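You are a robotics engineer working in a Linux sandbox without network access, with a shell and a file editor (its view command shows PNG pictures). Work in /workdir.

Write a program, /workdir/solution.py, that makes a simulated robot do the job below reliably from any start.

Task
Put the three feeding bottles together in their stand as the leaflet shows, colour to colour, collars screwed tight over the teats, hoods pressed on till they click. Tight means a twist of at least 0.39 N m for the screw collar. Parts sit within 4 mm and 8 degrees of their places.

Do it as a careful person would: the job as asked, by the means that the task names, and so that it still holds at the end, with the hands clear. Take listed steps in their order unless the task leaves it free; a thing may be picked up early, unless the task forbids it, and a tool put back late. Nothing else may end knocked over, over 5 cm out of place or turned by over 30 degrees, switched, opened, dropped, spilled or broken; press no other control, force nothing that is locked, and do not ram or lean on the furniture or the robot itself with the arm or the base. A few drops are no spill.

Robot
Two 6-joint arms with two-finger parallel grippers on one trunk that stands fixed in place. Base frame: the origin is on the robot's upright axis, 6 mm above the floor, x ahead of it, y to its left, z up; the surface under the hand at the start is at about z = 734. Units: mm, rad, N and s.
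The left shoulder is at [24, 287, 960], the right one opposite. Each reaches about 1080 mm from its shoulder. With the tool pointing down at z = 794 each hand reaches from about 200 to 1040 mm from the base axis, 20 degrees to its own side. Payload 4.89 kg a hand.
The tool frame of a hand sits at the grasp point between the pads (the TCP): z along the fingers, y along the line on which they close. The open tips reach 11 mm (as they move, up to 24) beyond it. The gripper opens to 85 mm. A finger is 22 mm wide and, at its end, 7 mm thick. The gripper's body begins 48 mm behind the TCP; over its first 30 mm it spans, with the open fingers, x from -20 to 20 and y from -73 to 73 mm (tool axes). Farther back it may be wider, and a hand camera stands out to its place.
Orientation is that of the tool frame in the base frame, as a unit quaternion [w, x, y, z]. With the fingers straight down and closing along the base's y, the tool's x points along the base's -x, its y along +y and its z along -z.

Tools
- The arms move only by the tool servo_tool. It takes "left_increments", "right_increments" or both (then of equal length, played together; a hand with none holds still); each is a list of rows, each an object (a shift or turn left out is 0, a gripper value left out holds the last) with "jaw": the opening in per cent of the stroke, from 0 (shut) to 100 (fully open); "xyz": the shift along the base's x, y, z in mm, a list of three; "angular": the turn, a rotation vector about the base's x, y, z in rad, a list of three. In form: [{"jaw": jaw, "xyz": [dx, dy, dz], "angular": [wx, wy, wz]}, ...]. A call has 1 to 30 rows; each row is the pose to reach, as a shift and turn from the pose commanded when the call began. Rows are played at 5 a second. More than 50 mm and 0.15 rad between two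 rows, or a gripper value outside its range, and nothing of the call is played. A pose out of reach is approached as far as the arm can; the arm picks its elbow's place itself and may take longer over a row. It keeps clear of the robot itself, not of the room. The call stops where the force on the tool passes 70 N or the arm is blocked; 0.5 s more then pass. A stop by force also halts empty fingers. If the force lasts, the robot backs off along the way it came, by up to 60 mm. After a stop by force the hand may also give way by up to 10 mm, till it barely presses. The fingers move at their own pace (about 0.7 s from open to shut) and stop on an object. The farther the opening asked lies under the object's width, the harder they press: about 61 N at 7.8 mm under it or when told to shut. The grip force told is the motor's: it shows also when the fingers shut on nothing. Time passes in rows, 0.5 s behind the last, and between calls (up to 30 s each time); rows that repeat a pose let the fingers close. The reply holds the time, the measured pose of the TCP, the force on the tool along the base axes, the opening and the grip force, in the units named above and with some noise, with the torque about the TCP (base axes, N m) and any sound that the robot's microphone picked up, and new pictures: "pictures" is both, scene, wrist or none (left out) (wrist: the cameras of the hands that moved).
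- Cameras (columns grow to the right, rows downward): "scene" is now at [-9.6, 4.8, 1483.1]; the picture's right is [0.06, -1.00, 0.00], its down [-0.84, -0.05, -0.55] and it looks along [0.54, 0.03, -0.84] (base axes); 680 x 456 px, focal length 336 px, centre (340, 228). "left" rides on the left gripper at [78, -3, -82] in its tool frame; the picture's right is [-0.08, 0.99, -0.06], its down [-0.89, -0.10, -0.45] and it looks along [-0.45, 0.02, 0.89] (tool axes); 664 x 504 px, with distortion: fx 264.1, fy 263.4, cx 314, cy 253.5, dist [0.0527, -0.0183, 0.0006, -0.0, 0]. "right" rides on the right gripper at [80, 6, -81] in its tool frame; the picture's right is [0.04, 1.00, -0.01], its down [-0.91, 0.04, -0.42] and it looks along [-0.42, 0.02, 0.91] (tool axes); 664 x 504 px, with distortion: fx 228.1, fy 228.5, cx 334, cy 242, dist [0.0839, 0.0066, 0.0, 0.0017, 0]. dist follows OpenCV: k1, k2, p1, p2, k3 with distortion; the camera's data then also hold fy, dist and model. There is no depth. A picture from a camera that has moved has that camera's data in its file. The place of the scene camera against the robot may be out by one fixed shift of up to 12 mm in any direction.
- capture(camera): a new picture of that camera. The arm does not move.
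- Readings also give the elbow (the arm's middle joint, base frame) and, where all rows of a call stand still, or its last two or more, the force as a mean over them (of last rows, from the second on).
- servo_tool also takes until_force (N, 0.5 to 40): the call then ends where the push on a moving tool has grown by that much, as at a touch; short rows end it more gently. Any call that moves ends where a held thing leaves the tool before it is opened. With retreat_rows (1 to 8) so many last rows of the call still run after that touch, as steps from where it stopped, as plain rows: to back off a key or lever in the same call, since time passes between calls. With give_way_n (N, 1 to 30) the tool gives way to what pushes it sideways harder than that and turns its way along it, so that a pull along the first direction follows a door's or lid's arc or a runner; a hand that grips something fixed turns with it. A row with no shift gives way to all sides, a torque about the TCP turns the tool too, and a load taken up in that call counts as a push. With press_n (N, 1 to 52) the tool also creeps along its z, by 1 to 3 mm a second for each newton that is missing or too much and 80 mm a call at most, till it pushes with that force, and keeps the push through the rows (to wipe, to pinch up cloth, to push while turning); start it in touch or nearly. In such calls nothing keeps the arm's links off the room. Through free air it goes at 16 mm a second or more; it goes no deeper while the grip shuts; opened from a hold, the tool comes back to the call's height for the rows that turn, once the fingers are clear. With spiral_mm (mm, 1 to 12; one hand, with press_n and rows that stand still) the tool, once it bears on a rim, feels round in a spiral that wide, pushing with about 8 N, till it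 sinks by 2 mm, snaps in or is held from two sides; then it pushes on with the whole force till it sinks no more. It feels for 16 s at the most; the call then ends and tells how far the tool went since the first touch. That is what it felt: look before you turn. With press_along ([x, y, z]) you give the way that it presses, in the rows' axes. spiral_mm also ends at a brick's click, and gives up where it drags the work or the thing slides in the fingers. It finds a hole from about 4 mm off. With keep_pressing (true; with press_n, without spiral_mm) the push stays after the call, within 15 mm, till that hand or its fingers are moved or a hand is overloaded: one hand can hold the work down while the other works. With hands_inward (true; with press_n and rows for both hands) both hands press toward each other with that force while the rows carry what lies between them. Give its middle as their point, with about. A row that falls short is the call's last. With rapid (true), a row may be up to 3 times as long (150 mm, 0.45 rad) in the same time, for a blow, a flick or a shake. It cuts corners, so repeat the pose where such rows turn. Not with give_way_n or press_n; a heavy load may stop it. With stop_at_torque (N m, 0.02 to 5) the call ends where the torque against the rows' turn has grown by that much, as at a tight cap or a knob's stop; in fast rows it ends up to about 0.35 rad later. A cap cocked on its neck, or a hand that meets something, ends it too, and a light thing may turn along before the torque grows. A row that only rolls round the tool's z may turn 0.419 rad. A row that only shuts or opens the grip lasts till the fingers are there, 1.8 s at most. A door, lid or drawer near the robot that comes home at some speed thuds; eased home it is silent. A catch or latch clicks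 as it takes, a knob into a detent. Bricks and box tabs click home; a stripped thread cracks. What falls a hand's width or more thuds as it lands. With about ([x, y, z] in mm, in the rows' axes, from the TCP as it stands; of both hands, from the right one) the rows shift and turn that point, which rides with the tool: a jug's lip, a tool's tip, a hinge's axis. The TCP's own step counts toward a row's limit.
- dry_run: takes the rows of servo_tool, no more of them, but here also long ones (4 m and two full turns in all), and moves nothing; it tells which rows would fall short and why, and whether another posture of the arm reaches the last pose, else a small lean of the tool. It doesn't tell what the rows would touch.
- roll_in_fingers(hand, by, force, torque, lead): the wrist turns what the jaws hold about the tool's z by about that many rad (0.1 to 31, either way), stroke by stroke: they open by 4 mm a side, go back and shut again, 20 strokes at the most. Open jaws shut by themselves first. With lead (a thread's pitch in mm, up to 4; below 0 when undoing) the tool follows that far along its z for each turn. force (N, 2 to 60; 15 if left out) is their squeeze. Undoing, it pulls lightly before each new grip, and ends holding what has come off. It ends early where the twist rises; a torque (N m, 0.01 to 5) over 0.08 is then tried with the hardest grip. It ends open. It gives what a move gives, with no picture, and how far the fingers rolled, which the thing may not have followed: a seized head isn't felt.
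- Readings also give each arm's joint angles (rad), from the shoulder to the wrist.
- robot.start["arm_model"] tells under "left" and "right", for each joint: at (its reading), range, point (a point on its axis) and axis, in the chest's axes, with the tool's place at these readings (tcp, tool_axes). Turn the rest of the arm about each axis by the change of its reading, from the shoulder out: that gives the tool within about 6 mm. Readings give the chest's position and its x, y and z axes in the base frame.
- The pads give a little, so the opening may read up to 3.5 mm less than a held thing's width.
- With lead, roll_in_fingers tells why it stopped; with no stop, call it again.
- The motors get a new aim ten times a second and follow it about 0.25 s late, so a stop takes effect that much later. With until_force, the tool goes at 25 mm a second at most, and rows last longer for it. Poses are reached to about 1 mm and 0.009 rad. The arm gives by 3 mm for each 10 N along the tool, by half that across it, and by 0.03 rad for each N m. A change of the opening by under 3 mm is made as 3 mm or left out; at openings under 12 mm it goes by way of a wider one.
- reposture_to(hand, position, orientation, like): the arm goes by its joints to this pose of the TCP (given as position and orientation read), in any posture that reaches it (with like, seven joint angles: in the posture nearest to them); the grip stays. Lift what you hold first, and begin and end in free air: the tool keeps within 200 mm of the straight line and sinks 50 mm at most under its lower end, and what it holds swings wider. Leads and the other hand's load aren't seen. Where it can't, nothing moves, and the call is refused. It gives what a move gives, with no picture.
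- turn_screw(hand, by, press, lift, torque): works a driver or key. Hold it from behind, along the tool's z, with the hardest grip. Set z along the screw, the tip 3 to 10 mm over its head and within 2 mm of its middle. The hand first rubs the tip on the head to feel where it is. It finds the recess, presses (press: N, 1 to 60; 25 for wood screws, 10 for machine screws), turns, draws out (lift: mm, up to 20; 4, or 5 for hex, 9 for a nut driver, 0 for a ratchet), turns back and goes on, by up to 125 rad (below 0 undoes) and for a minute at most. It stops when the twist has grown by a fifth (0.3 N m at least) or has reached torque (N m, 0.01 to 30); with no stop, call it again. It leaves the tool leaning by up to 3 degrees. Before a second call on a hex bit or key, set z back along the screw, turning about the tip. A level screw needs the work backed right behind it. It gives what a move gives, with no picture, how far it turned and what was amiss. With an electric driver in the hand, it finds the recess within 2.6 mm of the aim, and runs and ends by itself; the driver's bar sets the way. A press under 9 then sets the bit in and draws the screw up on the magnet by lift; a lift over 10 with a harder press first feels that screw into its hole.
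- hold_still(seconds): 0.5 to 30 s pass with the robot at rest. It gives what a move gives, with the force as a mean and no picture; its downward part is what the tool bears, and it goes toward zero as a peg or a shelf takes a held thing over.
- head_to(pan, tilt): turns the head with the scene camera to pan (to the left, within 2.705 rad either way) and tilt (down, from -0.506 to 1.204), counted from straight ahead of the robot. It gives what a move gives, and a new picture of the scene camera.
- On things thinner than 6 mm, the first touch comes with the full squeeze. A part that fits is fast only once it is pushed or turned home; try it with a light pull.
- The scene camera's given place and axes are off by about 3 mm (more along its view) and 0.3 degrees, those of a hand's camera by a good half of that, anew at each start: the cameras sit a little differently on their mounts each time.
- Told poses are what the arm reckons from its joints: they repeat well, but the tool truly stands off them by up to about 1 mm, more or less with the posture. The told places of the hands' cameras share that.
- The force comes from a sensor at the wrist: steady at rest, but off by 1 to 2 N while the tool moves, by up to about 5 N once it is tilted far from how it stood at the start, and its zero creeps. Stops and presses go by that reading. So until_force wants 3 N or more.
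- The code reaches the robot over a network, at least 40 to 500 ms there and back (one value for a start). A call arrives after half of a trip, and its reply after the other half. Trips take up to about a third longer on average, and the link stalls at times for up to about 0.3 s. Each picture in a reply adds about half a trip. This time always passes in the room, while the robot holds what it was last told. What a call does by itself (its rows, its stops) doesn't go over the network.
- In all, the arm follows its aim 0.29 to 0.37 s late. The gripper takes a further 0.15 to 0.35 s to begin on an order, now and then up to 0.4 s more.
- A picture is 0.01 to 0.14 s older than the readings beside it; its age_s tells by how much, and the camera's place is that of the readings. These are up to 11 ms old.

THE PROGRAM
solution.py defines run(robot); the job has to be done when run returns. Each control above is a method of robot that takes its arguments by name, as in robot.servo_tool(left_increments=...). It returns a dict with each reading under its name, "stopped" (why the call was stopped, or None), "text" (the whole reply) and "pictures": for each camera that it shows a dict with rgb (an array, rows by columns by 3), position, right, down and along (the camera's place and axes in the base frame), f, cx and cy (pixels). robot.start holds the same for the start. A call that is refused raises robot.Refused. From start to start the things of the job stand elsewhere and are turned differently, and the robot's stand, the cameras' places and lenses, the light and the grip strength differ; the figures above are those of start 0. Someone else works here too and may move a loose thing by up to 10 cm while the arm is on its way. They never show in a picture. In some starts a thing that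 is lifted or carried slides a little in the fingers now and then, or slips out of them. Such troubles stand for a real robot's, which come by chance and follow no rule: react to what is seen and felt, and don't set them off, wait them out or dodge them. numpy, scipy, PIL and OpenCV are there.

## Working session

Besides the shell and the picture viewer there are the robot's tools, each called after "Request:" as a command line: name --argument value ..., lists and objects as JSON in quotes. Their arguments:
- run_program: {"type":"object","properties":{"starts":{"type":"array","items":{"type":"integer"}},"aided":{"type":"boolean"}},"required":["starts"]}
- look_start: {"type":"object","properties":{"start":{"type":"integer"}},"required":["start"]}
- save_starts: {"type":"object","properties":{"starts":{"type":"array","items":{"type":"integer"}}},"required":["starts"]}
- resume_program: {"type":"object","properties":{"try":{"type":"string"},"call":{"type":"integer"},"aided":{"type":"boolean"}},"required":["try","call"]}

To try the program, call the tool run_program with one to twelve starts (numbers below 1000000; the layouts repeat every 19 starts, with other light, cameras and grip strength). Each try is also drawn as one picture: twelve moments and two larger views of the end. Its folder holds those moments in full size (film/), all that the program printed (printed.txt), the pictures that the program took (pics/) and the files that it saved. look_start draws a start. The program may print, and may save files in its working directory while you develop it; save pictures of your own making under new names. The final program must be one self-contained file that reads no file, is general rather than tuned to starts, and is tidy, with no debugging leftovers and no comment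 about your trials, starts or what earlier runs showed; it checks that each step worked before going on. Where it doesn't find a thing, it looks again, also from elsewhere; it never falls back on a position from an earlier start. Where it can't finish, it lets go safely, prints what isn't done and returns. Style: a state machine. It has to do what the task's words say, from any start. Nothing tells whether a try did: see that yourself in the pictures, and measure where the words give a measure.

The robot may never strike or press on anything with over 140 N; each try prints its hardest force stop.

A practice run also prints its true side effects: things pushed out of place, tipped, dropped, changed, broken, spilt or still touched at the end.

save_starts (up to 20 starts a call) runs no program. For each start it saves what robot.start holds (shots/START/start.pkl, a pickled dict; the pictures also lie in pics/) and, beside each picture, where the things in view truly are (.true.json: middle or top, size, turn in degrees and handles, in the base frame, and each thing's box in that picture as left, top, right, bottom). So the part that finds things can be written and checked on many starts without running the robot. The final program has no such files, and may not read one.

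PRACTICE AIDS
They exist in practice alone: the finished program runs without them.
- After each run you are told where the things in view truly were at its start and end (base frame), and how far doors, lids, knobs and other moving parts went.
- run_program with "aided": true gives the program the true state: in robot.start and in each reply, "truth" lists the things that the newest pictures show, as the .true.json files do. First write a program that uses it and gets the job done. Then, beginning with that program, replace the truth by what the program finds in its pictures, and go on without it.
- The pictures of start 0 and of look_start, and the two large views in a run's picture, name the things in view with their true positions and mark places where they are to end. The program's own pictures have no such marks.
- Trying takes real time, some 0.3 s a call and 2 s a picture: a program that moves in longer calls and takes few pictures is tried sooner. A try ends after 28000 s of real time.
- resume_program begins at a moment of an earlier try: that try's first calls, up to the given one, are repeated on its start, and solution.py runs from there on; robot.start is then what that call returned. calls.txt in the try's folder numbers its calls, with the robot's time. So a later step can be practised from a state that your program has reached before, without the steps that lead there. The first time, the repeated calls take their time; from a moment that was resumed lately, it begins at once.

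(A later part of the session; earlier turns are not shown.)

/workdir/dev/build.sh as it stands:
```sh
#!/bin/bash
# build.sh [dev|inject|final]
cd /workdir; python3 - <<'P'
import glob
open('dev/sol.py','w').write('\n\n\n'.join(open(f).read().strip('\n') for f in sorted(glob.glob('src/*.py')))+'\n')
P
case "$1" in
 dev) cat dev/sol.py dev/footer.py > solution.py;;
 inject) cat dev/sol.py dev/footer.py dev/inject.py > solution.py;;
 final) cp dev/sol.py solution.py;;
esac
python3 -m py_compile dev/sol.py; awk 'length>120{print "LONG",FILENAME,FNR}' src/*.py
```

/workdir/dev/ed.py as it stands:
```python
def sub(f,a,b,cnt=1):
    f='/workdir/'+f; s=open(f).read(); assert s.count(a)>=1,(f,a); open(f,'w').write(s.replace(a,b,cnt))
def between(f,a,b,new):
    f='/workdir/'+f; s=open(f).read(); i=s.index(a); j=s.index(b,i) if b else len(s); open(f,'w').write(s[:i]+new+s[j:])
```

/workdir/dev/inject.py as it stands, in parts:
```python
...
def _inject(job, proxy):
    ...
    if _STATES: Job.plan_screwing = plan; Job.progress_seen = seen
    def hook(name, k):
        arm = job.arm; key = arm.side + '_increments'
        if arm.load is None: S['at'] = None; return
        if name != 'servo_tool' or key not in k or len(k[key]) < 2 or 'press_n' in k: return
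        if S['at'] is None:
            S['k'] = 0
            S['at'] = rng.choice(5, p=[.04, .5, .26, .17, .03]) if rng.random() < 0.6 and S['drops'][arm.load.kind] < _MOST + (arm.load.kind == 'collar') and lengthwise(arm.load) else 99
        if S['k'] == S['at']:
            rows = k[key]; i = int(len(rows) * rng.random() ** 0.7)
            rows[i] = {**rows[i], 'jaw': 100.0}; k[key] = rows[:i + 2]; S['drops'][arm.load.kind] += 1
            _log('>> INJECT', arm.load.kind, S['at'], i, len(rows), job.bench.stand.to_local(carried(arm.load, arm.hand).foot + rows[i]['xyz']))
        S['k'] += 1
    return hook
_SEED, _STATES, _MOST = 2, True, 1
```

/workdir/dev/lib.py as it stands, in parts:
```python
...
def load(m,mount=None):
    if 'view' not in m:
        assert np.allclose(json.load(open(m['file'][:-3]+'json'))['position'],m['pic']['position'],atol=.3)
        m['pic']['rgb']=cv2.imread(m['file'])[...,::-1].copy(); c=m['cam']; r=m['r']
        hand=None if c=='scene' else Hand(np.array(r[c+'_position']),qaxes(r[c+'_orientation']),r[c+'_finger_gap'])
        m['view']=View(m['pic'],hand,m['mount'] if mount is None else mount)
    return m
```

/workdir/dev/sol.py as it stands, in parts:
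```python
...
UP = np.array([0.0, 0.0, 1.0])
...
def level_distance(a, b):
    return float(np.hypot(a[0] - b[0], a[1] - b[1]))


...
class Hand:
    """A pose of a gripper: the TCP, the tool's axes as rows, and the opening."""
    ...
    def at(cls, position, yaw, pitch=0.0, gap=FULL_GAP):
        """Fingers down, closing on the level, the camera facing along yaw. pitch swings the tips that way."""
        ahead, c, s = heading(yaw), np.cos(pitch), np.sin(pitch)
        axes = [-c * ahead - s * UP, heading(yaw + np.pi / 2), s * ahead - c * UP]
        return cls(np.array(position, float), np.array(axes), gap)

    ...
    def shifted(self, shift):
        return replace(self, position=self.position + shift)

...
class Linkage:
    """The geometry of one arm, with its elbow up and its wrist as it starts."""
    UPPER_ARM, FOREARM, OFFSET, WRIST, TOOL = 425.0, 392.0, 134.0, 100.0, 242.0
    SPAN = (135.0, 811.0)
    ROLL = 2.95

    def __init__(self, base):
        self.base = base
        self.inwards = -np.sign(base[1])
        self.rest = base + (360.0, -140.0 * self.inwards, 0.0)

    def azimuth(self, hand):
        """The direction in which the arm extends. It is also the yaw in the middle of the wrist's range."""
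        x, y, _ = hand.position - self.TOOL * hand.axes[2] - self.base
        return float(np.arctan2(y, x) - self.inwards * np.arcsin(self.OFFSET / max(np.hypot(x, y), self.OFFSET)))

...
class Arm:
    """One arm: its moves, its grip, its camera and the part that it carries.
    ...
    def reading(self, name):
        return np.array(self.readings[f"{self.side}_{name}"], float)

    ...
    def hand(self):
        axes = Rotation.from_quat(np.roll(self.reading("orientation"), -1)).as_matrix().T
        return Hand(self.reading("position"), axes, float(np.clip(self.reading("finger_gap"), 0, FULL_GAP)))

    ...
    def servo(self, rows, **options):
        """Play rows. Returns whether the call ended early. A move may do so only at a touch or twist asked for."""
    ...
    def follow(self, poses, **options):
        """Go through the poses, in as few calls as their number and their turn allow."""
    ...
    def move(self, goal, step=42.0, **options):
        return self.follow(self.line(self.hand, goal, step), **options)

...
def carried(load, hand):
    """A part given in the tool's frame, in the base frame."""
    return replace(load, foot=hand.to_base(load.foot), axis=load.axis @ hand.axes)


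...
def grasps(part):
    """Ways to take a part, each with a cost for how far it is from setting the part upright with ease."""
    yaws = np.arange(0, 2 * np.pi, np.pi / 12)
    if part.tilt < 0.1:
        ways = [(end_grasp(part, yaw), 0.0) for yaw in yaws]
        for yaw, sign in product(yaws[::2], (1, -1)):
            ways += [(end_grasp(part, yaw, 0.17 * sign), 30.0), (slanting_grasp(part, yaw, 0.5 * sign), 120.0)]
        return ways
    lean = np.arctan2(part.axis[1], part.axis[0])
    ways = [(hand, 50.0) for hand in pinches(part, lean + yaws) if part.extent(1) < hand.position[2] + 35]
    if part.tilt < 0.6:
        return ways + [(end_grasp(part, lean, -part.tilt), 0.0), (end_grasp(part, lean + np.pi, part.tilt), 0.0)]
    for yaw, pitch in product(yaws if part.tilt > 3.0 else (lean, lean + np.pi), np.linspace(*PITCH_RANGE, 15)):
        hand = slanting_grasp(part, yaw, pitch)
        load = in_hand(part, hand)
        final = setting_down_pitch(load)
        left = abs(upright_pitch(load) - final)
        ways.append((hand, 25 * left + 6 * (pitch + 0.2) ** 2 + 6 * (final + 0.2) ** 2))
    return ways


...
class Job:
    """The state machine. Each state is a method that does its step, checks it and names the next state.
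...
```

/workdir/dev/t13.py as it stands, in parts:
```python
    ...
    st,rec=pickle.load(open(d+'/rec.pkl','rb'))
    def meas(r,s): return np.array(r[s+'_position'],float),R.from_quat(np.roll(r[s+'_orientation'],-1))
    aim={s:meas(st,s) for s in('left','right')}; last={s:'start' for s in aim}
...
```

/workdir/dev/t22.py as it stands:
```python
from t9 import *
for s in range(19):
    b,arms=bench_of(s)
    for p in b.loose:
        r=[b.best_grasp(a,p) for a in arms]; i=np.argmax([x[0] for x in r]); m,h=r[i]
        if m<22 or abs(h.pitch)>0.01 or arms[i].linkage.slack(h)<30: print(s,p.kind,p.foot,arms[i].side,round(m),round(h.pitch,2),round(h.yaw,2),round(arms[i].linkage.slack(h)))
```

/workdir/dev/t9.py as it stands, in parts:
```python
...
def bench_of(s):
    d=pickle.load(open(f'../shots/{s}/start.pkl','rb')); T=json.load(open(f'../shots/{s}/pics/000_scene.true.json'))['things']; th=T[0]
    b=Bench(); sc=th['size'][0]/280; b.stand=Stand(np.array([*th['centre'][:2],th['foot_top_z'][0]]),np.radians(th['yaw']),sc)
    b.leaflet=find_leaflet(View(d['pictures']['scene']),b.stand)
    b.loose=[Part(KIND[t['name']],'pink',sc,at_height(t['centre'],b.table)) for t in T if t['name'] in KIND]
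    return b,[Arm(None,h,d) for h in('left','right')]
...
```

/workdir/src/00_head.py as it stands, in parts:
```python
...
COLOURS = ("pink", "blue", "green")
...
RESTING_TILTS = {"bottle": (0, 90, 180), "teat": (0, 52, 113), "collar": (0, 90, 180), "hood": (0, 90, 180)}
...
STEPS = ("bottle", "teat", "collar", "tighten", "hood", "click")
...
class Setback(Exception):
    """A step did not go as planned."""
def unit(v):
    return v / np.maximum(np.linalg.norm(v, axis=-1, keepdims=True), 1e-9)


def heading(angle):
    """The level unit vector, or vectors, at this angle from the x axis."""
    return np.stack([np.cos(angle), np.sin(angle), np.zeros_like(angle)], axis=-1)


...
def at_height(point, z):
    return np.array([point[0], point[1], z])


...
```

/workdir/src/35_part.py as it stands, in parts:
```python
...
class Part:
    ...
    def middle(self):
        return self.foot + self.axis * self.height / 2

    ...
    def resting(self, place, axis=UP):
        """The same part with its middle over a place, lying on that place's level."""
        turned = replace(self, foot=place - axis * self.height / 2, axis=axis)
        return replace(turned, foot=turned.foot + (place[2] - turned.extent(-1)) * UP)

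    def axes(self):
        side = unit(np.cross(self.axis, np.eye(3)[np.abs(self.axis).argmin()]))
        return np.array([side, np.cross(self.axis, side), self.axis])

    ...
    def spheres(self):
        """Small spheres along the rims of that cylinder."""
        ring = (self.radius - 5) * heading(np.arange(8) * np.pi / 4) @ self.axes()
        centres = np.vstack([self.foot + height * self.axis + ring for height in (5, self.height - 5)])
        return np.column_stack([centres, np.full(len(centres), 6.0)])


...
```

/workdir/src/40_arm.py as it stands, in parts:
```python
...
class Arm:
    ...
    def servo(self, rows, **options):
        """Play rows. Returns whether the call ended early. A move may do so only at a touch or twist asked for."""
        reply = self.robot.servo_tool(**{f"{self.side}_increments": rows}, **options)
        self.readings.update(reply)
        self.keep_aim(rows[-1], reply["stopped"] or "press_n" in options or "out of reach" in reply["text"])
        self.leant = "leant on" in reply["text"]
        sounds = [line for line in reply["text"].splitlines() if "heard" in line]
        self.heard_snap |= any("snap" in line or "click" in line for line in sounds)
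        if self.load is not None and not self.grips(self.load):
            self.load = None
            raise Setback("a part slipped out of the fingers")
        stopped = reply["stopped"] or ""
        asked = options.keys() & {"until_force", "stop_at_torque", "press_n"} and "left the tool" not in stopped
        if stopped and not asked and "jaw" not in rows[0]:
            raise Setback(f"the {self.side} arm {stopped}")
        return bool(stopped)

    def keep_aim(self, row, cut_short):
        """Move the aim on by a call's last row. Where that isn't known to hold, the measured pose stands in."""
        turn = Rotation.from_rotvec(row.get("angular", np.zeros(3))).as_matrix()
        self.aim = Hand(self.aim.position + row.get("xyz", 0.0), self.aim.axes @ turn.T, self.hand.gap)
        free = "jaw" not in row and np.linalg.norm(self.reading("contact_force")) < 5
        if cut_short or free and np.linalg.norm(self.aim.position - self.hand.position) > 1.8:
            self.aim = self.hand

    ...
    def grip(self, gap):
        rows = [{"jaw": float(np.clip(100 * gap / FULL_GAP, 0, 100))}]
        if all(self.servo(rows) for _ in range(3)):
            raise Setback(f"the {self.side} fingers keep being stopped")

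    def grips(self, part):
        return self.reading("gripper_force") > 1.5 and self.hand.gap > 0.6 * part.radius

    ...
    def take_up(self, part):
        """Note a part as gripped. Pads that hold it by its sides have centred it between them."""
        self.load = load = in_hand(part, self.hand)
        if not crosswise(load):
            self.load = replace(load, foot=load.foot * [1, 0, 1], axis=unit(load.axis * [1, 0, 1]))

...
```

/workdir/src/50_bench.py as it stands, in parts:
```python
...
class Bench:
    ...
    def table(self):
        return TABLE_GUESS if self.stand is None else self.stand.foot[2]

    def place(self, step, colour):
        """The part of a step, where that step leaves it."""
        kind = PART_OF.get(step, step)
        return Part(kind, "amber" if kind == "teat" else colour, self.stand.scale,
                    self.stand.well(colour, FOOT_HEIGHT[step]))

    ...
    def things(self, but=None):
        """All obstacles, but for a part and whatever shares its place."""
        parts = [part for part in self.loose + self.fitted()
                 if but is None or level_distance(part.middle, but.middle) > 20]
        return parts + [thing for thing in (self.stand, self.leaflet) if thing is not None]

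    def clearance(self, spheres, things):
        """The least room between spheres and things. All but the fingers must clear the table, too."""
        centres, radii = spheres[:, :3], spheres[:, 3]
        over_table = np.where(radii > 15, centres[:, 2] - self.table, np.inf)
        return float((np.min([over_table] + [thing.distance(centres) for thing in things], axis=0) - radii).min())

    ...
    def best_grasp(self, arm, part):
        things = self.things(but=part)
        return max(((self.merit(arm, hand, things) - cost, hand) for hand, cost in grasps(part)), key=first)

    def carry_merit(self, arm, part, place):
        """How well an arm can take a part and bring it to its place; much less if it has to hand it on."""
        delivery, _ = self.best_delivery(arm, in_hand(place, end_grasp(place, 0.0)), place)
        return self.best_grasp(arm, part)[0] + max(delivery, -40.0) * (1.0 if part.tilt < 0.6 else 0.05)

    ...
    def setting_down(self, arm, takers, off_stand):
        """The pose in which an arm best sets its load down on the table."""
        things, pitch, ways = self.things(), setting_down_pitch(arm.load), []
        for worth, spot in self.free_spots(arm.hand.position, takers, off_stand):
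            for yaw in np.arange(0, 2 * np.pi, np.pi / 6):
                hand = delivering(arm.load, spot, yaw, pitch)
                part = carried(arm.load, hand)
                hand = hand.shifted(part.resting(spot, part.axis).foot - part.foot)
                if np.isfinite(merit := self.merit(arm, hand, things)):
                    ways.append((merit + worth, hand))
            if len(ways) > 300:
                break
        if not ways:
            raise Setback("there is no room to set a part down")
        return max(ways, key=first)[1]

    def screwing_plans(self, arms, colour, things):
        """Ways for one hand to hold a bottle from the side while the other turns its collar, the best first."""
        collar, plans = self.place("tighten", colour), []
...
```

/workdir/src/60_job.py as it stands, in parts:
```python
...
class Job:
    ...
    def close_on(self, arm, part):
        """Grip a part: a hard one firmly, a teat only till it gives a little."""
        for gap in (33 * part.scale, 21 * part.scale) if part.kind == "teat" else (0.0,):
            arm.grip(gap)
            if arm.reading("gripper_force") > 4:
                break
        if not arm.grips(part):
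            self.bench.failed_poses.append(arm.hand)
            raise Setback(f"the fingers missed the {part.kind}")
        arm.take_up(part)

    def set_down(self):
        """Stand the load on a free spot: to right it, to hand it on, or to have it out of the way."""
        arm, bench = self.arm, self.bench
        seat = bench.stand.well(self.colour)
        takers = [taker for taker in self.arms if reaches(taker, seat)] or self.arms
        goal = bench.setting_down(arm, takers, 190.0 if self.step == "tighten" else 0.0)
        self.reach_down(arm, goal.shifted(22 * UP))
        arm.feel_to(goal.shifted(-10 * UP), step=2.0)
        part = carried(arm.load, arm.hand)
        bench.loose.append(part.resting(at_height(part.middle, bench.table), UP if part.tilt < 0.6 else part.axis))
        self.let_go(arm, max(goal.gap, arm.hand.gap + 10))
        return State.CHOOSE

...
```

View /workdir/runs/018_start17/film.png

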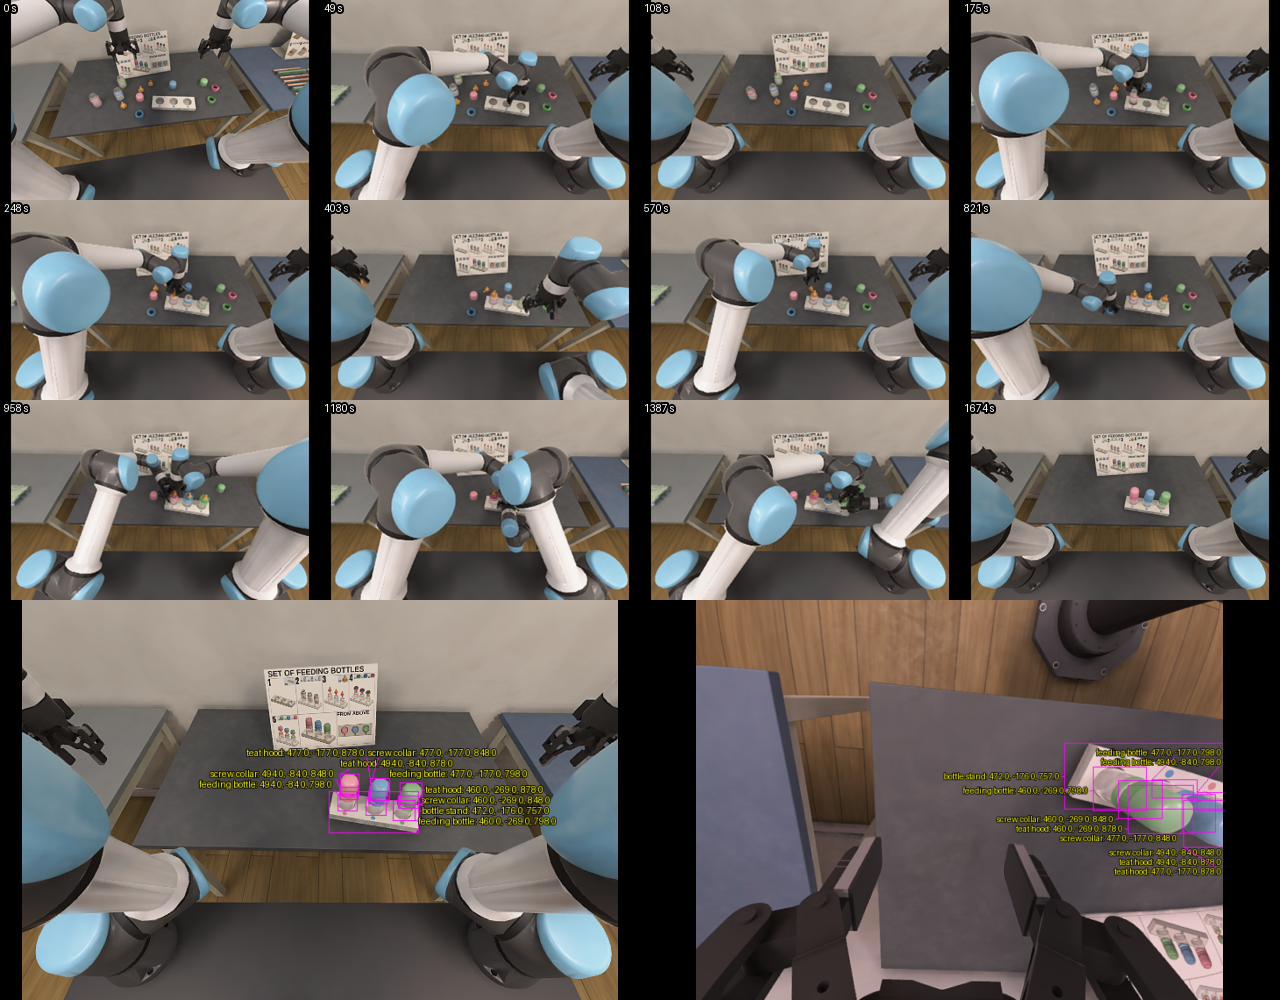

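```bash
cd /workdir && python3 - <<'P'
import pickle
for d,n in(('018_start57',213),('018_start18',214)):
    st,rec=pickle.load(open(f'/workdir/runs/{d}/rec.pkl','rb'))
    for i in range(n-2,n+5):
        r=rec[i-1][2]; print(i,r['right_position'],r['right_joint angles'],[l[60:] for l in r['text'].split('\n') if 'out of reach' in l])
P
grep -n "^15[6-9] \|^160 \|^199 \|^200 \|^12[3-7] " runs/018_start17/log.txt | cut -c1-200; grep -B6 -A1 "SETBACK" runs/018_start13/log.txt | cut -c1-200;  ls dev
```

```text
211 [348.3, -327.1, 817.0] [-0.148, -0.12, 0.0, 2.658, 2.536, 1.567, -0.15] []
212 [348.2, -326.9, 817.0] [-0.147, -0.12, 0.0, 2.658, 2.538, 1.571, -0.148] []
213 [296.3, -326.9, 817.5] [-0.182, -0.312, 0.0, 2.775, 2.464, 1.569, -0.183] ["ow 3 (row 3: the arm would meet the robot's body; short by 21.0 mm and 0.0 rad)"]
214 [296.7, -326.9, 817.4] [-0.18, -0.311, 0.0, 2.773, 2.463, 1.571, -0.183] []
215 [294.0, -326.9, 813.2] [-0.154, -0.197, 0.0, 2.672, 2.306, 1.597, -0.154] []
216 [294.3, -326.7, 758.2] [-0.152, 0.073, 0.0, 2.735, 2.637, 1.597, -0.154] []
217 [294.1, -326.7, 758.3] [-0.154, 0.073, 0.0, 2.735, 2.637, 1.597, -0.152] []
212 [371.6, -374.0, 815.1] [-0.298, -0.075, 0.0, 2.63, 2.55, 1.564, -0.297] []
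213 [372.0, -373.9, 815.3] [-0.295, -0.073, 0.0, 2.627, 2.55, 1.569, -0.291] []
214 [309.6, -374.1, 815.8] [-0.377, -0.302, 0.0, 2.775, 2.466, 1.569, -0.374] ["ow 3 (row 3: the arm would meet the robot's body; short by 11.0 mm and 0.0 rad)"]
215 [309.7, -374.2, 815.7] [-0.377, -0.302, 0.0, 2.775, 2.468, 1.569, -0.375] []
216 [315.7, -373.7, 819.4] [-0.304, -0.182, 0.0, 2.641, 2.295, 1.627, -0.298] []
217 [316.1, -373.8, 755.5] [-0.305, 0.113, 0.0, 2.709, 2.66, 1.625, -0.298] []
218 [316.2, -373.8, 755.6] [-0.305, 0.112, 0.0, 2.709, 2.66, 1.625, -0.298] []
183:123 t267    . l 1 jaw  [680.  -41.  775.5] F [0.3 0.4 0.5] Tz 0.01 g 34.8 0.1 j7 -0.061
184:124 t268    . l 1 jaw  [680.  -41.  775.9] F [0.1 0.3 1.1] Tz 0.01 g 23.2 4.5 j7 -0.061
185:124 t268 gripped pitch -0 23.2 [ 0.2  0.  33.6] [ 0.  0. -1.]
186:125 t270    . l 2   [680.1 -40.8 800.8] F [0.3 0.  0. ] Tz 0.0 g 23.2 3.8 j7 -0.061
187:125 t270 == SEAT teat green left
188:126 t271    . l 10   [ 624.  -123.   855.9] F [0.4 0.4 0.1] Tz 0.02 g 21.6 0.0 j7 -0.063 stopped in row 4 (left hand): the held thing left the tool; the commanded pose is now the measured one
189:126 t271 !! SETBACK a part slipped out of the fingers
190:126 t271 == RECOVER teat green left
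191:127 t276    . l 19   [ 419.1  559.6 1061.9] F [0.9 0.2 0.5] Tz 0.01 g 21.6 0.1 j7 -0.73
192:127 t276 == INSPECT teat green left
239:156 t344    . l 12  {'until_force': 6.0} [629.1  39.  775.3] F [0.3 0.5 0.1] Tz 0.02 g 55.6 0.1 j7 0.654
240:157 t345    . l 1 jaw  [629.1  39.  775.2] F [0.4 0.3 0. ] Tz 0.01 g 34.8 0.1 j7 0.654
241:158 t346    . l 1 jaw  [629.1  39.  775.7] F [0.  0.1 1.2] Tz 0.01 g 23.2 4.1 j7 0.654
242:158 t346 gripped pitch 0 23.2 [ 0.1  0.  33.4] [-0. -0. -1.]
243:159 t348    . l 2   [629.   39.2 800.7] F [ 0.7  0.4 -0.3] Tz 0.0 g 25.2 0.8 j7 0.654
244:159 t348 !! SETBACK a part slipped out of the fingers
245:159 t348 == RECOVER teat green left
246:160 t352    . l 16   [ 419.6  559.  1062.2] F [ 0.9  0.3 -0.4] Tz 0.01 g 22.8 4.6 j7 -0.724
247:160 t352 == INSPECT teat green left
310:199 t457    . l 1 jaw  [ 731.4  -45.9 1032.6] F [ 0.2  0.5 -0.2] Tz 0.01 g 55.6 0.0 j7 0.443 heard: thud, thud
311:200 t460    . l 10   [633.6 -90.6 842.7] F [0.2 0.1 0.2] Tz 0.02 g 55.6 0.0 j7 -0.581
102 t228    . l 3   [389.9 184.9 821.2] F [0.6 0.1 0.1] Tz -0.01 g 54.7 0.2 j7 0.017
103 t231    . l 12  {'until_force': 6.0} [390.1 184.6 765.7] F [-0.3  0.3  0.7] Tz 0.0 g 54.7 0.1 j7 0.017
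104 t232    . l 1 jaw  [390.1 184.6 765.7] F [-0.2  0.3  1. ] Tz -0.01 g 33.6 0.1 j7 0.017
105 t234    . l 1 jaw  [389.8 184.5 765.9] F [-0.2 -0.4  1.3] Tz -0.01 g 20.9 29.5 j7 0.017
105 t234 gripped pitch 0 20.9 [ 0.5  0.  33.6] [-0. -0. -1.]
106 t235    . l 2   [389.6 184.6 784.9] F [-0.4  0.6 -0.6] Tz -0.01 g 21.6 0.4 j7 0.017 stopped in row 2 (left hand): the held thing left the tool; the commanded pose is now the measured one
106 t235 !! SETBACK a part slipped out of the fingers
106 t235 == RECOVER teat green left
__pycache__
base.py
build.sh
cam.py
collect.py
data.py
ed.py
footer.py
inject.py
lib.py
mont.py
replay.py
sol.py
sol015.py
t1.py
t10.py
t11.py
t12.py
t13.py
t14.py
t15.py
t16.py
t17.py
t18.py
t19.py
t2.py
t20.py
t21.py
t22.py
t3.py
t4.py
t5.py
t6.py
t7.py
t8.py
t9.py
tile.py
v1.py
```

```bash
cd /workdir && python3 - <<'P'
import sys; sys.path.insert(0,'dev')
from ed import *
sub('src/10_hand.py','SPAN = (135.0, 811.0)','SPAN = (156.0, 811.0)')
sub('src/45_grasp.py','0.17 * sign','0.22 * sign')
P
bash dev/build.sh; (cd dev; python3 t22.py); cat > dev/exp_teat.py <<'P'

def run(robot):
    log=open('log.txt','w'); rng=np.random.default_rng(SEED)
    R=dict(robot.start)
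    arm=Arm(robot,SIDE,R); Z,S=TABLE,SCALE
    def st(): return '%.1f/%.1f%s'%(arm.hand.gap,arm.reading('gripper_force'),'!'*('left the' in R['text']))
    def go(p,**k):
        try: arm.move(p,**k)
        except Setback: pass
    def jaw(g):
        out=''
        for _ in range(3):
            s=arm.servo([{'jaw':100*g/85}]); out+=' J'+st()
            if not s: break
        return out
    xy=arm.hand.position[:2]; az=arm.linkage.azimuth(arm.hand)
    for n in range(COUNT):
        dz,gaps=CONFIGS[n%len(CONFIGS)]
        arm.servo([{'xyz':[0,0,0]}],pictures='wrist')
        T=[t for t in R['truth'] if t['name']=='latex teat' and t['tilt']<3 and t['centre'][2]<Z+40]
        if not T: print('no teat left',n); return
        t=min(T,key=lambda t:level_distance(t['centre'],xy))
        yaw=az+rng.uniform(-.5,.5)
        if level_distance(t['centre'],xy)>8:
            go(Hand.at([*xy,Z+170],yaw)); go(Hand.at([*t['centre'][:2],Z+170],yaw))
        xy=np.array(t['centre'][:2])+rng.uniform(-.5,.5,2)
        g=Hand.at([*xy,Z+10*S+23+dz],yaw)
        go(g.shifted(20*UP)); go(g,step=6)
        line='%s %s z%.1f'%(dz,gaps,arm.hand.position[2]-Z-10*S)
        for gap in gaps: line+=jaw(gap*S)
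        line+='(F%.1f)'%arm.reading('contact_force')[2]
        go(g.shifted(8*UP),step=13); line+=' '+st()
        for _ in range(2):
            if arm.reading('gripper_force')<0.5: break
            try: arm.follow([g.shifted(np.array([a,b,c])) for a,b,c in[(12,0,8),(0,12,16),(-12,0,6),(0,-12,16)]*3]+[g.shifted(8*UP)])
            except Setback: pass
            line+=' '+st()
        go(g.shifted(0.7*UP),step=3); jaw(54)
        go(g.shifted(20*UP),step=10)
        print(line,file=log,flush=True)
P
cat dev/sol.py dev/exp_teat.py > solution.py; grep calib runs/018_start13/log.txt runs/018_start17/log.txt | cut -c1-100; cat >> solution.py <<'P'
SIDE,TABLE,SCALE,SEED,COUNT='left',732.3,1.017,1,60
CONFIGS=[(0,(33,21)),(0,(33,16)),(0,(33,10)),(2.5,(33,21)),(2.5,(33,15)),(2.5,(0,))]
P
```

```text
0 teat [ 301. -246.  734.] right 23 0.0 0.52 16
0 collar [ 291. -327.  734.] right -9 -0.22 1.05 14
1 teat [609.   7. 746.] right 22 0.0 0.79 225
1 teat [331. 362. 746.] left -4 -0.22 -1.05 43
2 bottle [855.  15. 736.] left 22 0.0 -0.26 21
3 hood [ 366. -438.  744.] right 25 0.0 -0.52 28
3 collar [ 338. -296.  744.] right 25 0.0 -0.0 24
5 teat [ 351. -336.  734.] right 24 0.0 -0.26 23
7 hood [ 336. -365.  743.] right 20 0.0 -0.26 1
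10 bottle [284. 297. 735.] left 22 0.0 -0.0 9
14 collar [ 359. -414.  745.] right 24 0.0 -0.52 19
18 collar [ 314. -374.  730.] right -3 -0.22 -0.0 37
runs/018_start13/log.txt:15 t34 calib right 0.96 [561.7   0.9 732.3] 1.016 [ 2.  -1.8  0.8] [([563.0
runs/018_start13/log.txt:27 t66 calib left 0.95 [562.    0.8 732.3] 1.017 [-0.5  1.  -1. ] [([563.0,
runs/018_start17/log.txt:15 t31 calib right 0.95 [ 471.8 -175.5  742.4] 1.039 [ 1.  -1.1  2.4] [([47
runs/018_start17/log.txt:27 t62 calib left 0.94 [ 471.9 -175.3  742.3] 1.040 [ 1.  -0.5  0.8] [([472
```

Request:
resume_program --try "018_start13" --call 102 --aided true

```text
start 13: the program ran to its end; ended at 1353 s after 655 calls; force stops 0; side effects: none; picture: runs/019_start13/film.png
truly, at the start (base frame, mm): bottle stand middle [563.0, 1.0, 747.0], turned -80.0 degrees; feeding bottle middle [610.0, 455.0, 781.0], turned 174.0 degrees; latex teat middle [607.0, -200.0, 756.0], turned 36.0 degrees; feeding bottle middle [746.0, 66.0, 781.0], turned 176.0 degrees; latex teat middle [390.0, 185.0, 756.0], turned -72.0 degrees; feeding bottle middle [451.0, 101.0, 781.0], turned -9.0 degrees; latex teat middle [526.0, 302.0, 756.0], turned -174.0 degrees; screw collar middle [681.0, -254.0, 744.0], turned 61.0 degrees; teat hood middle [432.0, -123.0, 756.0], turned 33.0 degrees; screw collar middle [718.0, -420.0, 744.0], turned -161.0 degrees; teat hood middle [447.0, -297.0, 756.0], turned 16.0 degrees; screw collar middle [506.0, -367.0, 744.0], turned 52.0 degrees; teat hood middle [578.0, 383.0, 756.0], turned 47.0 degrees; bottle leaflet middle [905.0, 92.0, 857.0], turned -90.0 degrees
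truly, at the end (base frame, mm): bottle stand middle [563.0, 1.0, 747.0], turned -80.0 degrees; feeding bottle middle [550.0, 92.0, 787.0], turned 123.0 degrees; latex teat middle [607.0, -200.0, 756.0], turned 36.0 degrees; feeding bottle middle [567.0, 1.0, 787.0], turned 156.0 degrees; latex teat middle [388.0, 194.0, 756.0], turned -72.0 degrees; feeding bottle middle [583.0, -88.0, 787.0], turned -14.0 degrees; latex teat middle [526.0, 302.0, 756.0], turned -174.0 degrees; screw collar middle [681.0, -254.0, 744.0], turned 61.0 degrees; teat hood middle [432.0, -123.0, 756.0], turned 33.0 degrees; screw collar middle [718.0, -420.0, 744.0], turned -161.0 degrees; teat hood middle [447.0, -297.0, 756.0], turned 16.0 degrees; screw collar middle [506.0, -367.0, 744.0], turned 52.0 degrees; teat hood middle [578.0, 383.0, 756.0], turned 47.0 degrees
```

```bash
cd /workdir; sort -s -k1,3 runs/019_start13/log.txt
```

```text
0 (33, 10) z22.8 J34.1/0.1 J18.0/67.0(F2.5) 18.0/67.4 18.0/66.9 18.0/66.3
0 (33, 10) z22.9 J34.1/0.3 J18.5/64.0(F1.7) 18.5/64.2 18.5/64.8 18.5/64.1
0 (33, 10) z23.1 J34.1/0.4 J18.5/61.4(F2.3) 18.5/61.4 18.5/61.4 18.5/61.8
0 (33, 10) z23.4 J34.1/0.0 J18.0/62.6(F1.5) 18.0/62.9 18.5/64.0 18.5/64.9
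0 (33, 10) z23.0 J34.1/0.0 J18.0/62.4(F1.3) 18.0/62.3 18.0/62.6 18.0/62.8
0 (33, 10) z22.7 J33.6/0.1 J18.0/64.1(F2.9) 18.0/64.3 18.5/64.3 18.5/64.5
0 (33, 10) z23.3 J33.6/0.1 J18.0/96.8(F3.3) 18.0/97.3 18.0/97.0 18.0/96.8
0 (33, 10) z22.5 J33.6/0.0 J18.0/97.0(F2.2) 18.0/96.7 18.0/96.8 18.0/96.5
0 (33, 10) z22.6 J34.1/0.3 J18.5/61.6(F2.4) 18.5/61.6 18.5/61.5 18.5/61.6
0 (33, 10) z22.8 J34.1/0.0 J18.5/61.6(F2.2) 18.5/60.5 18.5/61.0 18.5/61.2
0 (33, 16) z23.0 J33.1/0.0 J18.7/33.9(F3.7) 19.2/30.6 19.2/30.5 19.2/30.6
0 (33, 16) z23.3 J33.1/0.5 J19.2/26.2(F3.3) 19.2/26.3 19.2/27.0 19.2/26.4
0 (33, 16) z23.5 J33.1/0.0 J19.2/27.6(F4.6) 19.2/27.5 19.2/27.4 19.2/27.9
0 (33, 16) z23.2 J33.6/0.0 J18.7/26.6(F3.6) 18.7/26.6 18.7/26.3 18.7/26.5
0 (33, 16) z23.1 J34.1/0.0 J19.2/27.5(F3.3) 19.2/27.8 19.2/27.7 19.2/28.5
0 (33, 16) z22.6 J33.6/0.0 J19.2/33.4(F2.8) 19.2/33.2 19.2/33.1 19.2/33.0
0 (33, 16) z22.5 J34.1/0.0 J19.2/30.8(F3.7) 19.2/30.6 19.2/30.3 19.2/30.5
0 (33, 16) z22.4 J33.6/0.0 J18.7/29.9(F2.2) 18.7/29.6 18.7/29.3 18.7/29.9
0 (33, 16) z23.1 J34.1/0.1 J18.7/26.5(F3.8) 18.7/26.7 18.7/26.5 18.7/26.5
0 (33, 16) z23.1 J33.6/0.1 J19.2/27.2(F2.6) 19.2/27.7 19.2/27.7 19.2/27.6
0 (33, 21) z24.1 J33.6/0.1 J22.3/30.3! J21.1/11.6(F0.5) 21.1/11.6 21.1/11.6 20.9/11.8
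0 (33, 21) z23.2 J34.1/0.0 J20.4/16.5(F1.3) 20.4/15.8 20.4/16.2 20.4/16.0
0 (33, 21) z23.3 J34.1/0.0 J22.1/8.8(F1.4) 22.1/8.7 22.1/9.2 22.1/8.8
0 (33, 21) z23.0 J34.1/0.1 J21.6/9.9(F1.3) 21.6/9.9 21.6/10.2 21.6/10.2
0 (33, 21) z22.8 J34.1/0.1 J22.3/7.6(F1.1) 22.3/7.0 22.3/7.7 22.3/7.8
0 (33, 21) z22.8 J34.1/0.7 J21.6/10.2(F0.4) 21.1/9.9 21.1/10.3 21.1/9.6
0 (33, 21) z23.1 J34.1/0.0 J22.1/9.1(F0.8) 22.1/8.7 22.1/8.8 22.1/8.6
0 (33, 21) z23.3 J34.1/0.1 J20.4/15.6(F0.3) 20.4/14.4 20.4/15.4 20.4/15.1
0 (33, 21) z22.6 J34.1/0.0 J22.3/7.4(F1.7) 22.3/7.0 22.3/7.1 22.3/6.6
0 (33, 21) z23.1 J34.1/0.1 J20.9/14.2(F0.9) 20.9/14.1 20.9/14.5 20.9/14.4
2.5 (0,) z24.9 J18.0/96.5(F2.3) 18.0/96.8 18.0/97.0 18.0/96.1
2.5 (0,) z25.0 J18.0/96.7(F2.0) 18.0/96.5 18.0/97.0 18.0/96.5
2.5 (0,) z25.2 J18.0/96.3(F1.6) 18.0/96.5 18.0/97.0 18.0/96.5
2.5 (0,) z25.3 J18.0/96.8(F1.1) 18.0/96.9 18.0/96.7 18.0/96.4
2.5 (0,) z25.4 J18.0/96.8(F2.3) 18.0/97.4 18.0/96.7 18.0/96.6
2.5 (0,) z25.4 J17.5/96.5(F1.7) 17.5/96.5 17.5/96.7 17.5/97.4
2.5 (0,) z25.5 J17.5/96.6(F1.5) 17.5/96.4 17.5/96.9 17.5/97.9
2.5 (0,) z25.6 J17.5/96.9(F2.4) 17.5/96.8 17.5/96.4 17.5/96.2
2.5 (0,) z25.6 J17.5/96.6(F0.5) 17.5/96.3 17.5/96.7 17.5/97.3
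2.5 (0,) z25.7 J18.0/96.5(F2.3) 18.0/96.8 18.0/96.6 18.0/96.2
2.5 (33, 15) z25.3 J33.6/0.0 J18.7/37.2(F0.2) 18.7/37.0 18.7/37.4 18.7/38.1
2.5 (33, 15) z25.2 J34.1/0.2 J18.7/37.9(F0.6) 18.7/38.7 18.7/39.2 18.7/38.7
2.5 (33, 15) z25.8 J34.1/0.0 J18.7/38.0(F3.7) 18.7/37.9 18.7/38.1 18.7/37.3
2.5 (33, 15) z25.3 J33.6/0.1 J18.7/33.4(F3.0) 18.7/33.5 18.7/33.0 18.7/32.9
2.5 (33, 15) z25.5 J33.6/0.1 J18.5/36.5(F3.3) 18.5/35.9 18.5/36.1 18.5/36.3
2.5 (33, 15) z25.6 J33.1/0.3 J18.5/38.7(F2.9) 18.5/39.1 18.5/39.1 18.5/39.5
2.5 (33, 15) z25.8 J33.6/0.0 J18.7/39.1(F1.8) 18.7/39.6 18.7/39.4 18.7/39.3
2.5 (33, 15) z25.7 J33.1/0.5 J18.7/35.0(F2.8) 18.7/34.8 18.7/35.4 18.7/35.0
2.5 (33, 15) z25.3 J34.1/0.2 J18.7/38.4(F1.9) 18.7/37.9 18.7/38.4 18.7/38.1
2.5 (33, 15) z25.2 J34.1/0.1 J18.5/37.3(F-0.9) 18.5/37.5 18.5/37.2 18.5/37.1
2.5 (33, 21) z25.5 J33.6/0.0 J24.7/20.1! J22.3/6.7(F0.3) 22.3/6.5 22.3/7.2 22.3/6.8
2.5 (33, 21) z25.4 J33.6/0.0 J22.8/25.5! J21.6/9.0(F0.6) 21.6/9.4 21.6/9.1 21.6/9.2
2.5 (33, 21) z25.5 J33.1/0.1 J22.1/31.2! J18.5/48.1(F0.5) 21.6/9.5 21.6/9.1 21.6/8.7
2.5 (33, 21) z25.0 J33.6/0.1 J21.1/16.4! J21.1/10.3(F0.7) 21.1/10.7 21.1/10.5 21.1/11.0
2.5 (33, 21) z25.6 J33.6/0.1 J20.4/15.1(F-1.2) 20.4/15.0 20.4/14.7 20.4/15.2
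2.5 (33, 21) z25.5 J33.1/0.4 J20.9/12.3(F0.6) 20.9/12.1 20.9/12.2 20.9/12.8
2.5 (33, 21) z25.6 J34.1/0.1 J20.4/16.0(F2.9) 20.4/15.7 20.4/16.0 20.4/15.9
2.5 (33, 21) z25.5 J34.1/0.1 J20.9/10.9(F-0.3) 20.9/10.9 20.9/11.2 20.9/11.1
2.5 (33, 21) z25.6 J33.1/0.2 J21.6/9.1(F-0.3) 21.6/9.0 21.6/8.5 21.6/9.3
2.5 (33, 21) z25.8 J33.1/0.0 J20.4/12.0(F0.7) 20.4/12.4 20.4/12.5 20.4/12.9
```

```bash
cd /workdir && python3 - <<'P'
import sys; sys.path.insert(0,'dev')
from ed import *
sub('src/60_job.py','''"""Grip a part: a hard one firmly, a teat only till it gives a little."""
        for gap in (33 * part.scale, 21 * part.scale) if part.kind == "teat" else (0.0,):
            arm.grip(gap)
            if arm.reading("gripper_force") > 4:
                break''','''"""Grip a part: a hard one with full force, a teat only till it gives no more."""
        for gap in (33.0, 15.0, 9.0) if part.kind == "teat" else (0.0,):
            arm.grip(gap * part.scale)
            if arm.reading("gripper_force") > 10:
                break''')
sub('src/40_arm.py','''        if self.load is not None and not self.grips(self.load):
            self.load = None
            raise Setback("a part slipped out of the fingers")
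''','''        self.check_load()
''')
sub('src/40_arm.py','''    def keep_aim(''','''    def check_load(self):
        """Raise a Setback if the load is gone, going by two readings."""
        if self.load is not None and not self.grips(self.load):
            self.readings.update(self.robot.hold_still(seconds=0.5))
            if not self.grips(self.load):
                self.load = None
                raise Setback("a part slipped out of the fingers")

    def keep_aim(''')
sub('src/35_part.py','''    def axes(self):
        side =''','''    def settled(self, level):
        """The same part once it is let go on a level: upright if it leans but little, else lying."""
        tilts = np.radians(RESTING_TILTS[self.kind])
        tilt = 0.0 if self.tilt < 0.6 else tilts[np.abs(tilts - self.tilt).argmin()]
        axis = np.cos(tilt) * UP + np.sin(tilt) * unit(self.axis * [1, 1, 0])
        return self.resting(at_height(self.middle, level), axis)

    def axes(self):
        side =''')
sub('src/60_job.py','''        part = carried(arm.load, arm.hand)
        bench.loose.append(part.resting(at_height(part.middle, bench.table), UP if part.tilt < 0.6 else part.axis))
''','''        bench.loose.append(carried(arm.load, arm.hand).settled(bench.table))
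''')
sub('src/50_bench.py','''"""The pose in which an arm best sets its load down on the table."""''','''"""The pose in which an arm best sets its load down. One that won't stand must be easy to right next."""''')
sub('src/50_bench.py','''            raise Setback("there is no room to set a part down")
''','''            raise Setback("there is no room to set a part down")
        if carried(arm.load, ways[0][1]).tilt > 0.6:
            ways = [(merit + self.best_grasp(arm, carried(arm.load, hand).settled(self.table))[0], hand)
                    for merit, hand in sorted(ways, key=first, reverse=True)[:200:2]]
''')
P
bash dev/build.sh dev
cat > dev/t23.py <<'P'
# offline: how many regrips does a tipped part need?
from t9 import *
rng=np.random.default_rng(int(sys.argv[1])); res=Counter()
for n in range(int(sys.argv[2])):
    s=rng.integers(19); b,arms=bench_of(s); b.area=cv2.convexHull(np.float32([t.foot[:2] for t in b.loose+[b.stand]]))
    kind=['bottle','teat','collar','hood'][n%4]; idx=STEPS.index(kind)
    b.loose=[p for p in b.loose if STEPS.index(p.kind)>=idx]; b.progress=dict.fromkeys(COLOURS,idx)
    p0=[p for p in b.loose if p.kind==kind][rng.integers(3)]; b.loose.remove(p0)
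    while 1:
        t=np.radians(RESTING_TILTS[kind][1 if kind=='bottle' else rng.integers(1,3)]); ax=np.cos(t)*UP+np.sin(t)*heading(rng.uniform(0,6.3))
        p=p0.resting(p0.foot+(b.stand.foot-p0.foot)*rng.random()+[*rng.normal(0,30,2),0],ax)
        sp=p.spheres()
        if b.clearance(np.vstack([sp,[*p.middle,15]]),b.things())>0 and cv2.pointPolygonTest(b.area,tuple(p.middle[:2]),True)>-25: break
    out=[]; t0=time.time(); tag=(kind,round(np.degrees(t))); place=b.place(kind,'blue')
    for k in range(6):
        b.loose.append(p); arm=max(arms,key=lambda a:b.carry_merit(a,p,place)); m,g=b.best_grasp(arm,p); b.loose.remove(p)
        if not np.isfinite(m): out.append('UNREACH'); break
        q=Rotation.from_matrix(g.axes.T).as_quat(); arm.readings={**arm.readings,arm.side+'_position':g.position,arm.side+'_orientation':np.roll(q,1)}
        arm.take_up(p); h=b.setting_down(arm,arms,0.0); room=b.clearance(arm.linkage.spheres(g),b.things()); c=carried(arm.load,h)
        p=c.settled(b.table); arm.load=None
        out.append('%s p%.0f room%.0f -> p%.0f r%.0f t%.0f'%(arm.side[0],np.degrees(g.pitch),room,np.degrees(h.pitch),b.clearance(arm.linkage.spheres(h),b.things()),np.degrees(c.tilt)))
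        if p.tilt<0.1: break
    res[tag,len(out)]+=1
    if len(out)>1+(tag[1]==180) or '-' in out[0].split('room')[-1][:1]: print(s,tag,' | '.join(out),round(time.time()-t0,1))
print(sorted(res.items()))
P
cd dev; python3 t23.py 1 40 > /tmp/a & python3 t23.py 2 40 > /tmp/b; wait; cat /tmp/a /tmp/b
```

```text
5 ('bottle', 90) l p-33 room17 -> p-33 r21 t90 | r p33 room40 -> p-57 r23 t0 2.7
15 ('bottle', 90) l p0 room4 -> p0 r21 t90 | l p18 room20 -> p-62 r23 t10 3.2
6 ('collar', 90) l p0 room13 -> p0 r45 t90 | r p-55 room31 -> p35 r22 t0 5.5
6 ('teat', 113) r p-4 room24 -> p-27 r62 t90 | r p33 room26 -> p-62 r12 t18 5.9
17 ('teat', 113) l p0 room21 -> p0 r44 t113 | l p40 room25 -> p-62 r11 t11 5.8
[((('bottle', 90), 1), 8), ((('bottle', 90), 2), 2), ((('collar', 90), 1), 4), ((('collar', 90), 2), 1), ((('collar', 180), 2), 5), ((('hood', 90), 1), 4), ((('hood', 180), 2), 6), ((('teat', 52), 1), 5), ((('teat', 113), 1), 3), ((('teat', 113), 2), 2)]
15 ('bottle', 90) r p-26 room13 -> p-26 r32 t90 | r p33 room27 -> p-57 r27 t0 3.5
3 ('teat', 113) l p0 room18 -> p0 r42 t113 | l p-55 room27 -> p40 r28 t18 6.0
12 ('collar', 90) r p-55 room-2 -> p35 r24 t0 0.4
6 ('bottle', 90) l p-18 room21 -> p-18 r28 t90 | l p33 room21 -> p-57 r21 t0 3.5
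0 ('bottle', 90) l p-62 room-6 -> p28 r47 t0 0.3
4 ('collar', 180) l p0 room17 -> p40 r41 t140 | l p33 room32 -> p-57 r30 t90 | r p33 room28 -> p-57 r9 t0 34.5
7 ('collar', 90) r p0 room32 -> p0 r37 t90 | r p-47 room22 -> p40 r16 t3 5.6
[((('bottle', 90), 1), 8), ((('bottle', 90), 2), 2), ((('collar', 90), 1), 5), ((('collar', 90), 2), 1), ((('collar', 180), 2), 3), ((('collar', 180), 3), 1), ((('hood', 90), 1), 7), ((('hood', 180), 2), 3), ((('teat', 52), 1), 4), ((('teat', 113), 1), 5), ((('teat', 113), 2), 1)]
```

```bash
cd /workdir && python3 - <<'P'
import sys; sys.path.insert(0,'dev')
from ed import *
sub('dev/inject.py','''    def hook(name, k):
''','''    g0 = grasps; c0 = Job.close_on; picks = Counter()
    def g(part):
        w = g0(part)
        if part.tilt < 0.1 and part in job.bench.loose and picks[part.kind] < 2: return [x for x in w if x[1] == (120.0, 30.0)[picks[part.kind]]]
        return w
    def c(self, arm, part): picks[part.kind] += part.tilt < 0.1; return c0(self, arm, part)
    if _SLANT: globals()['grasps'] = g; Job.close_on = c
    def hook(name, k):
''')
sub('dev/inject.py','_SEED, _STATES, _MOST = 2, True, 1','_SEED, _STATES, _MOST, _SLANT = 3, True, 1, True')
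P
bash dev/build.sh inject
```

```text
(no output)
```

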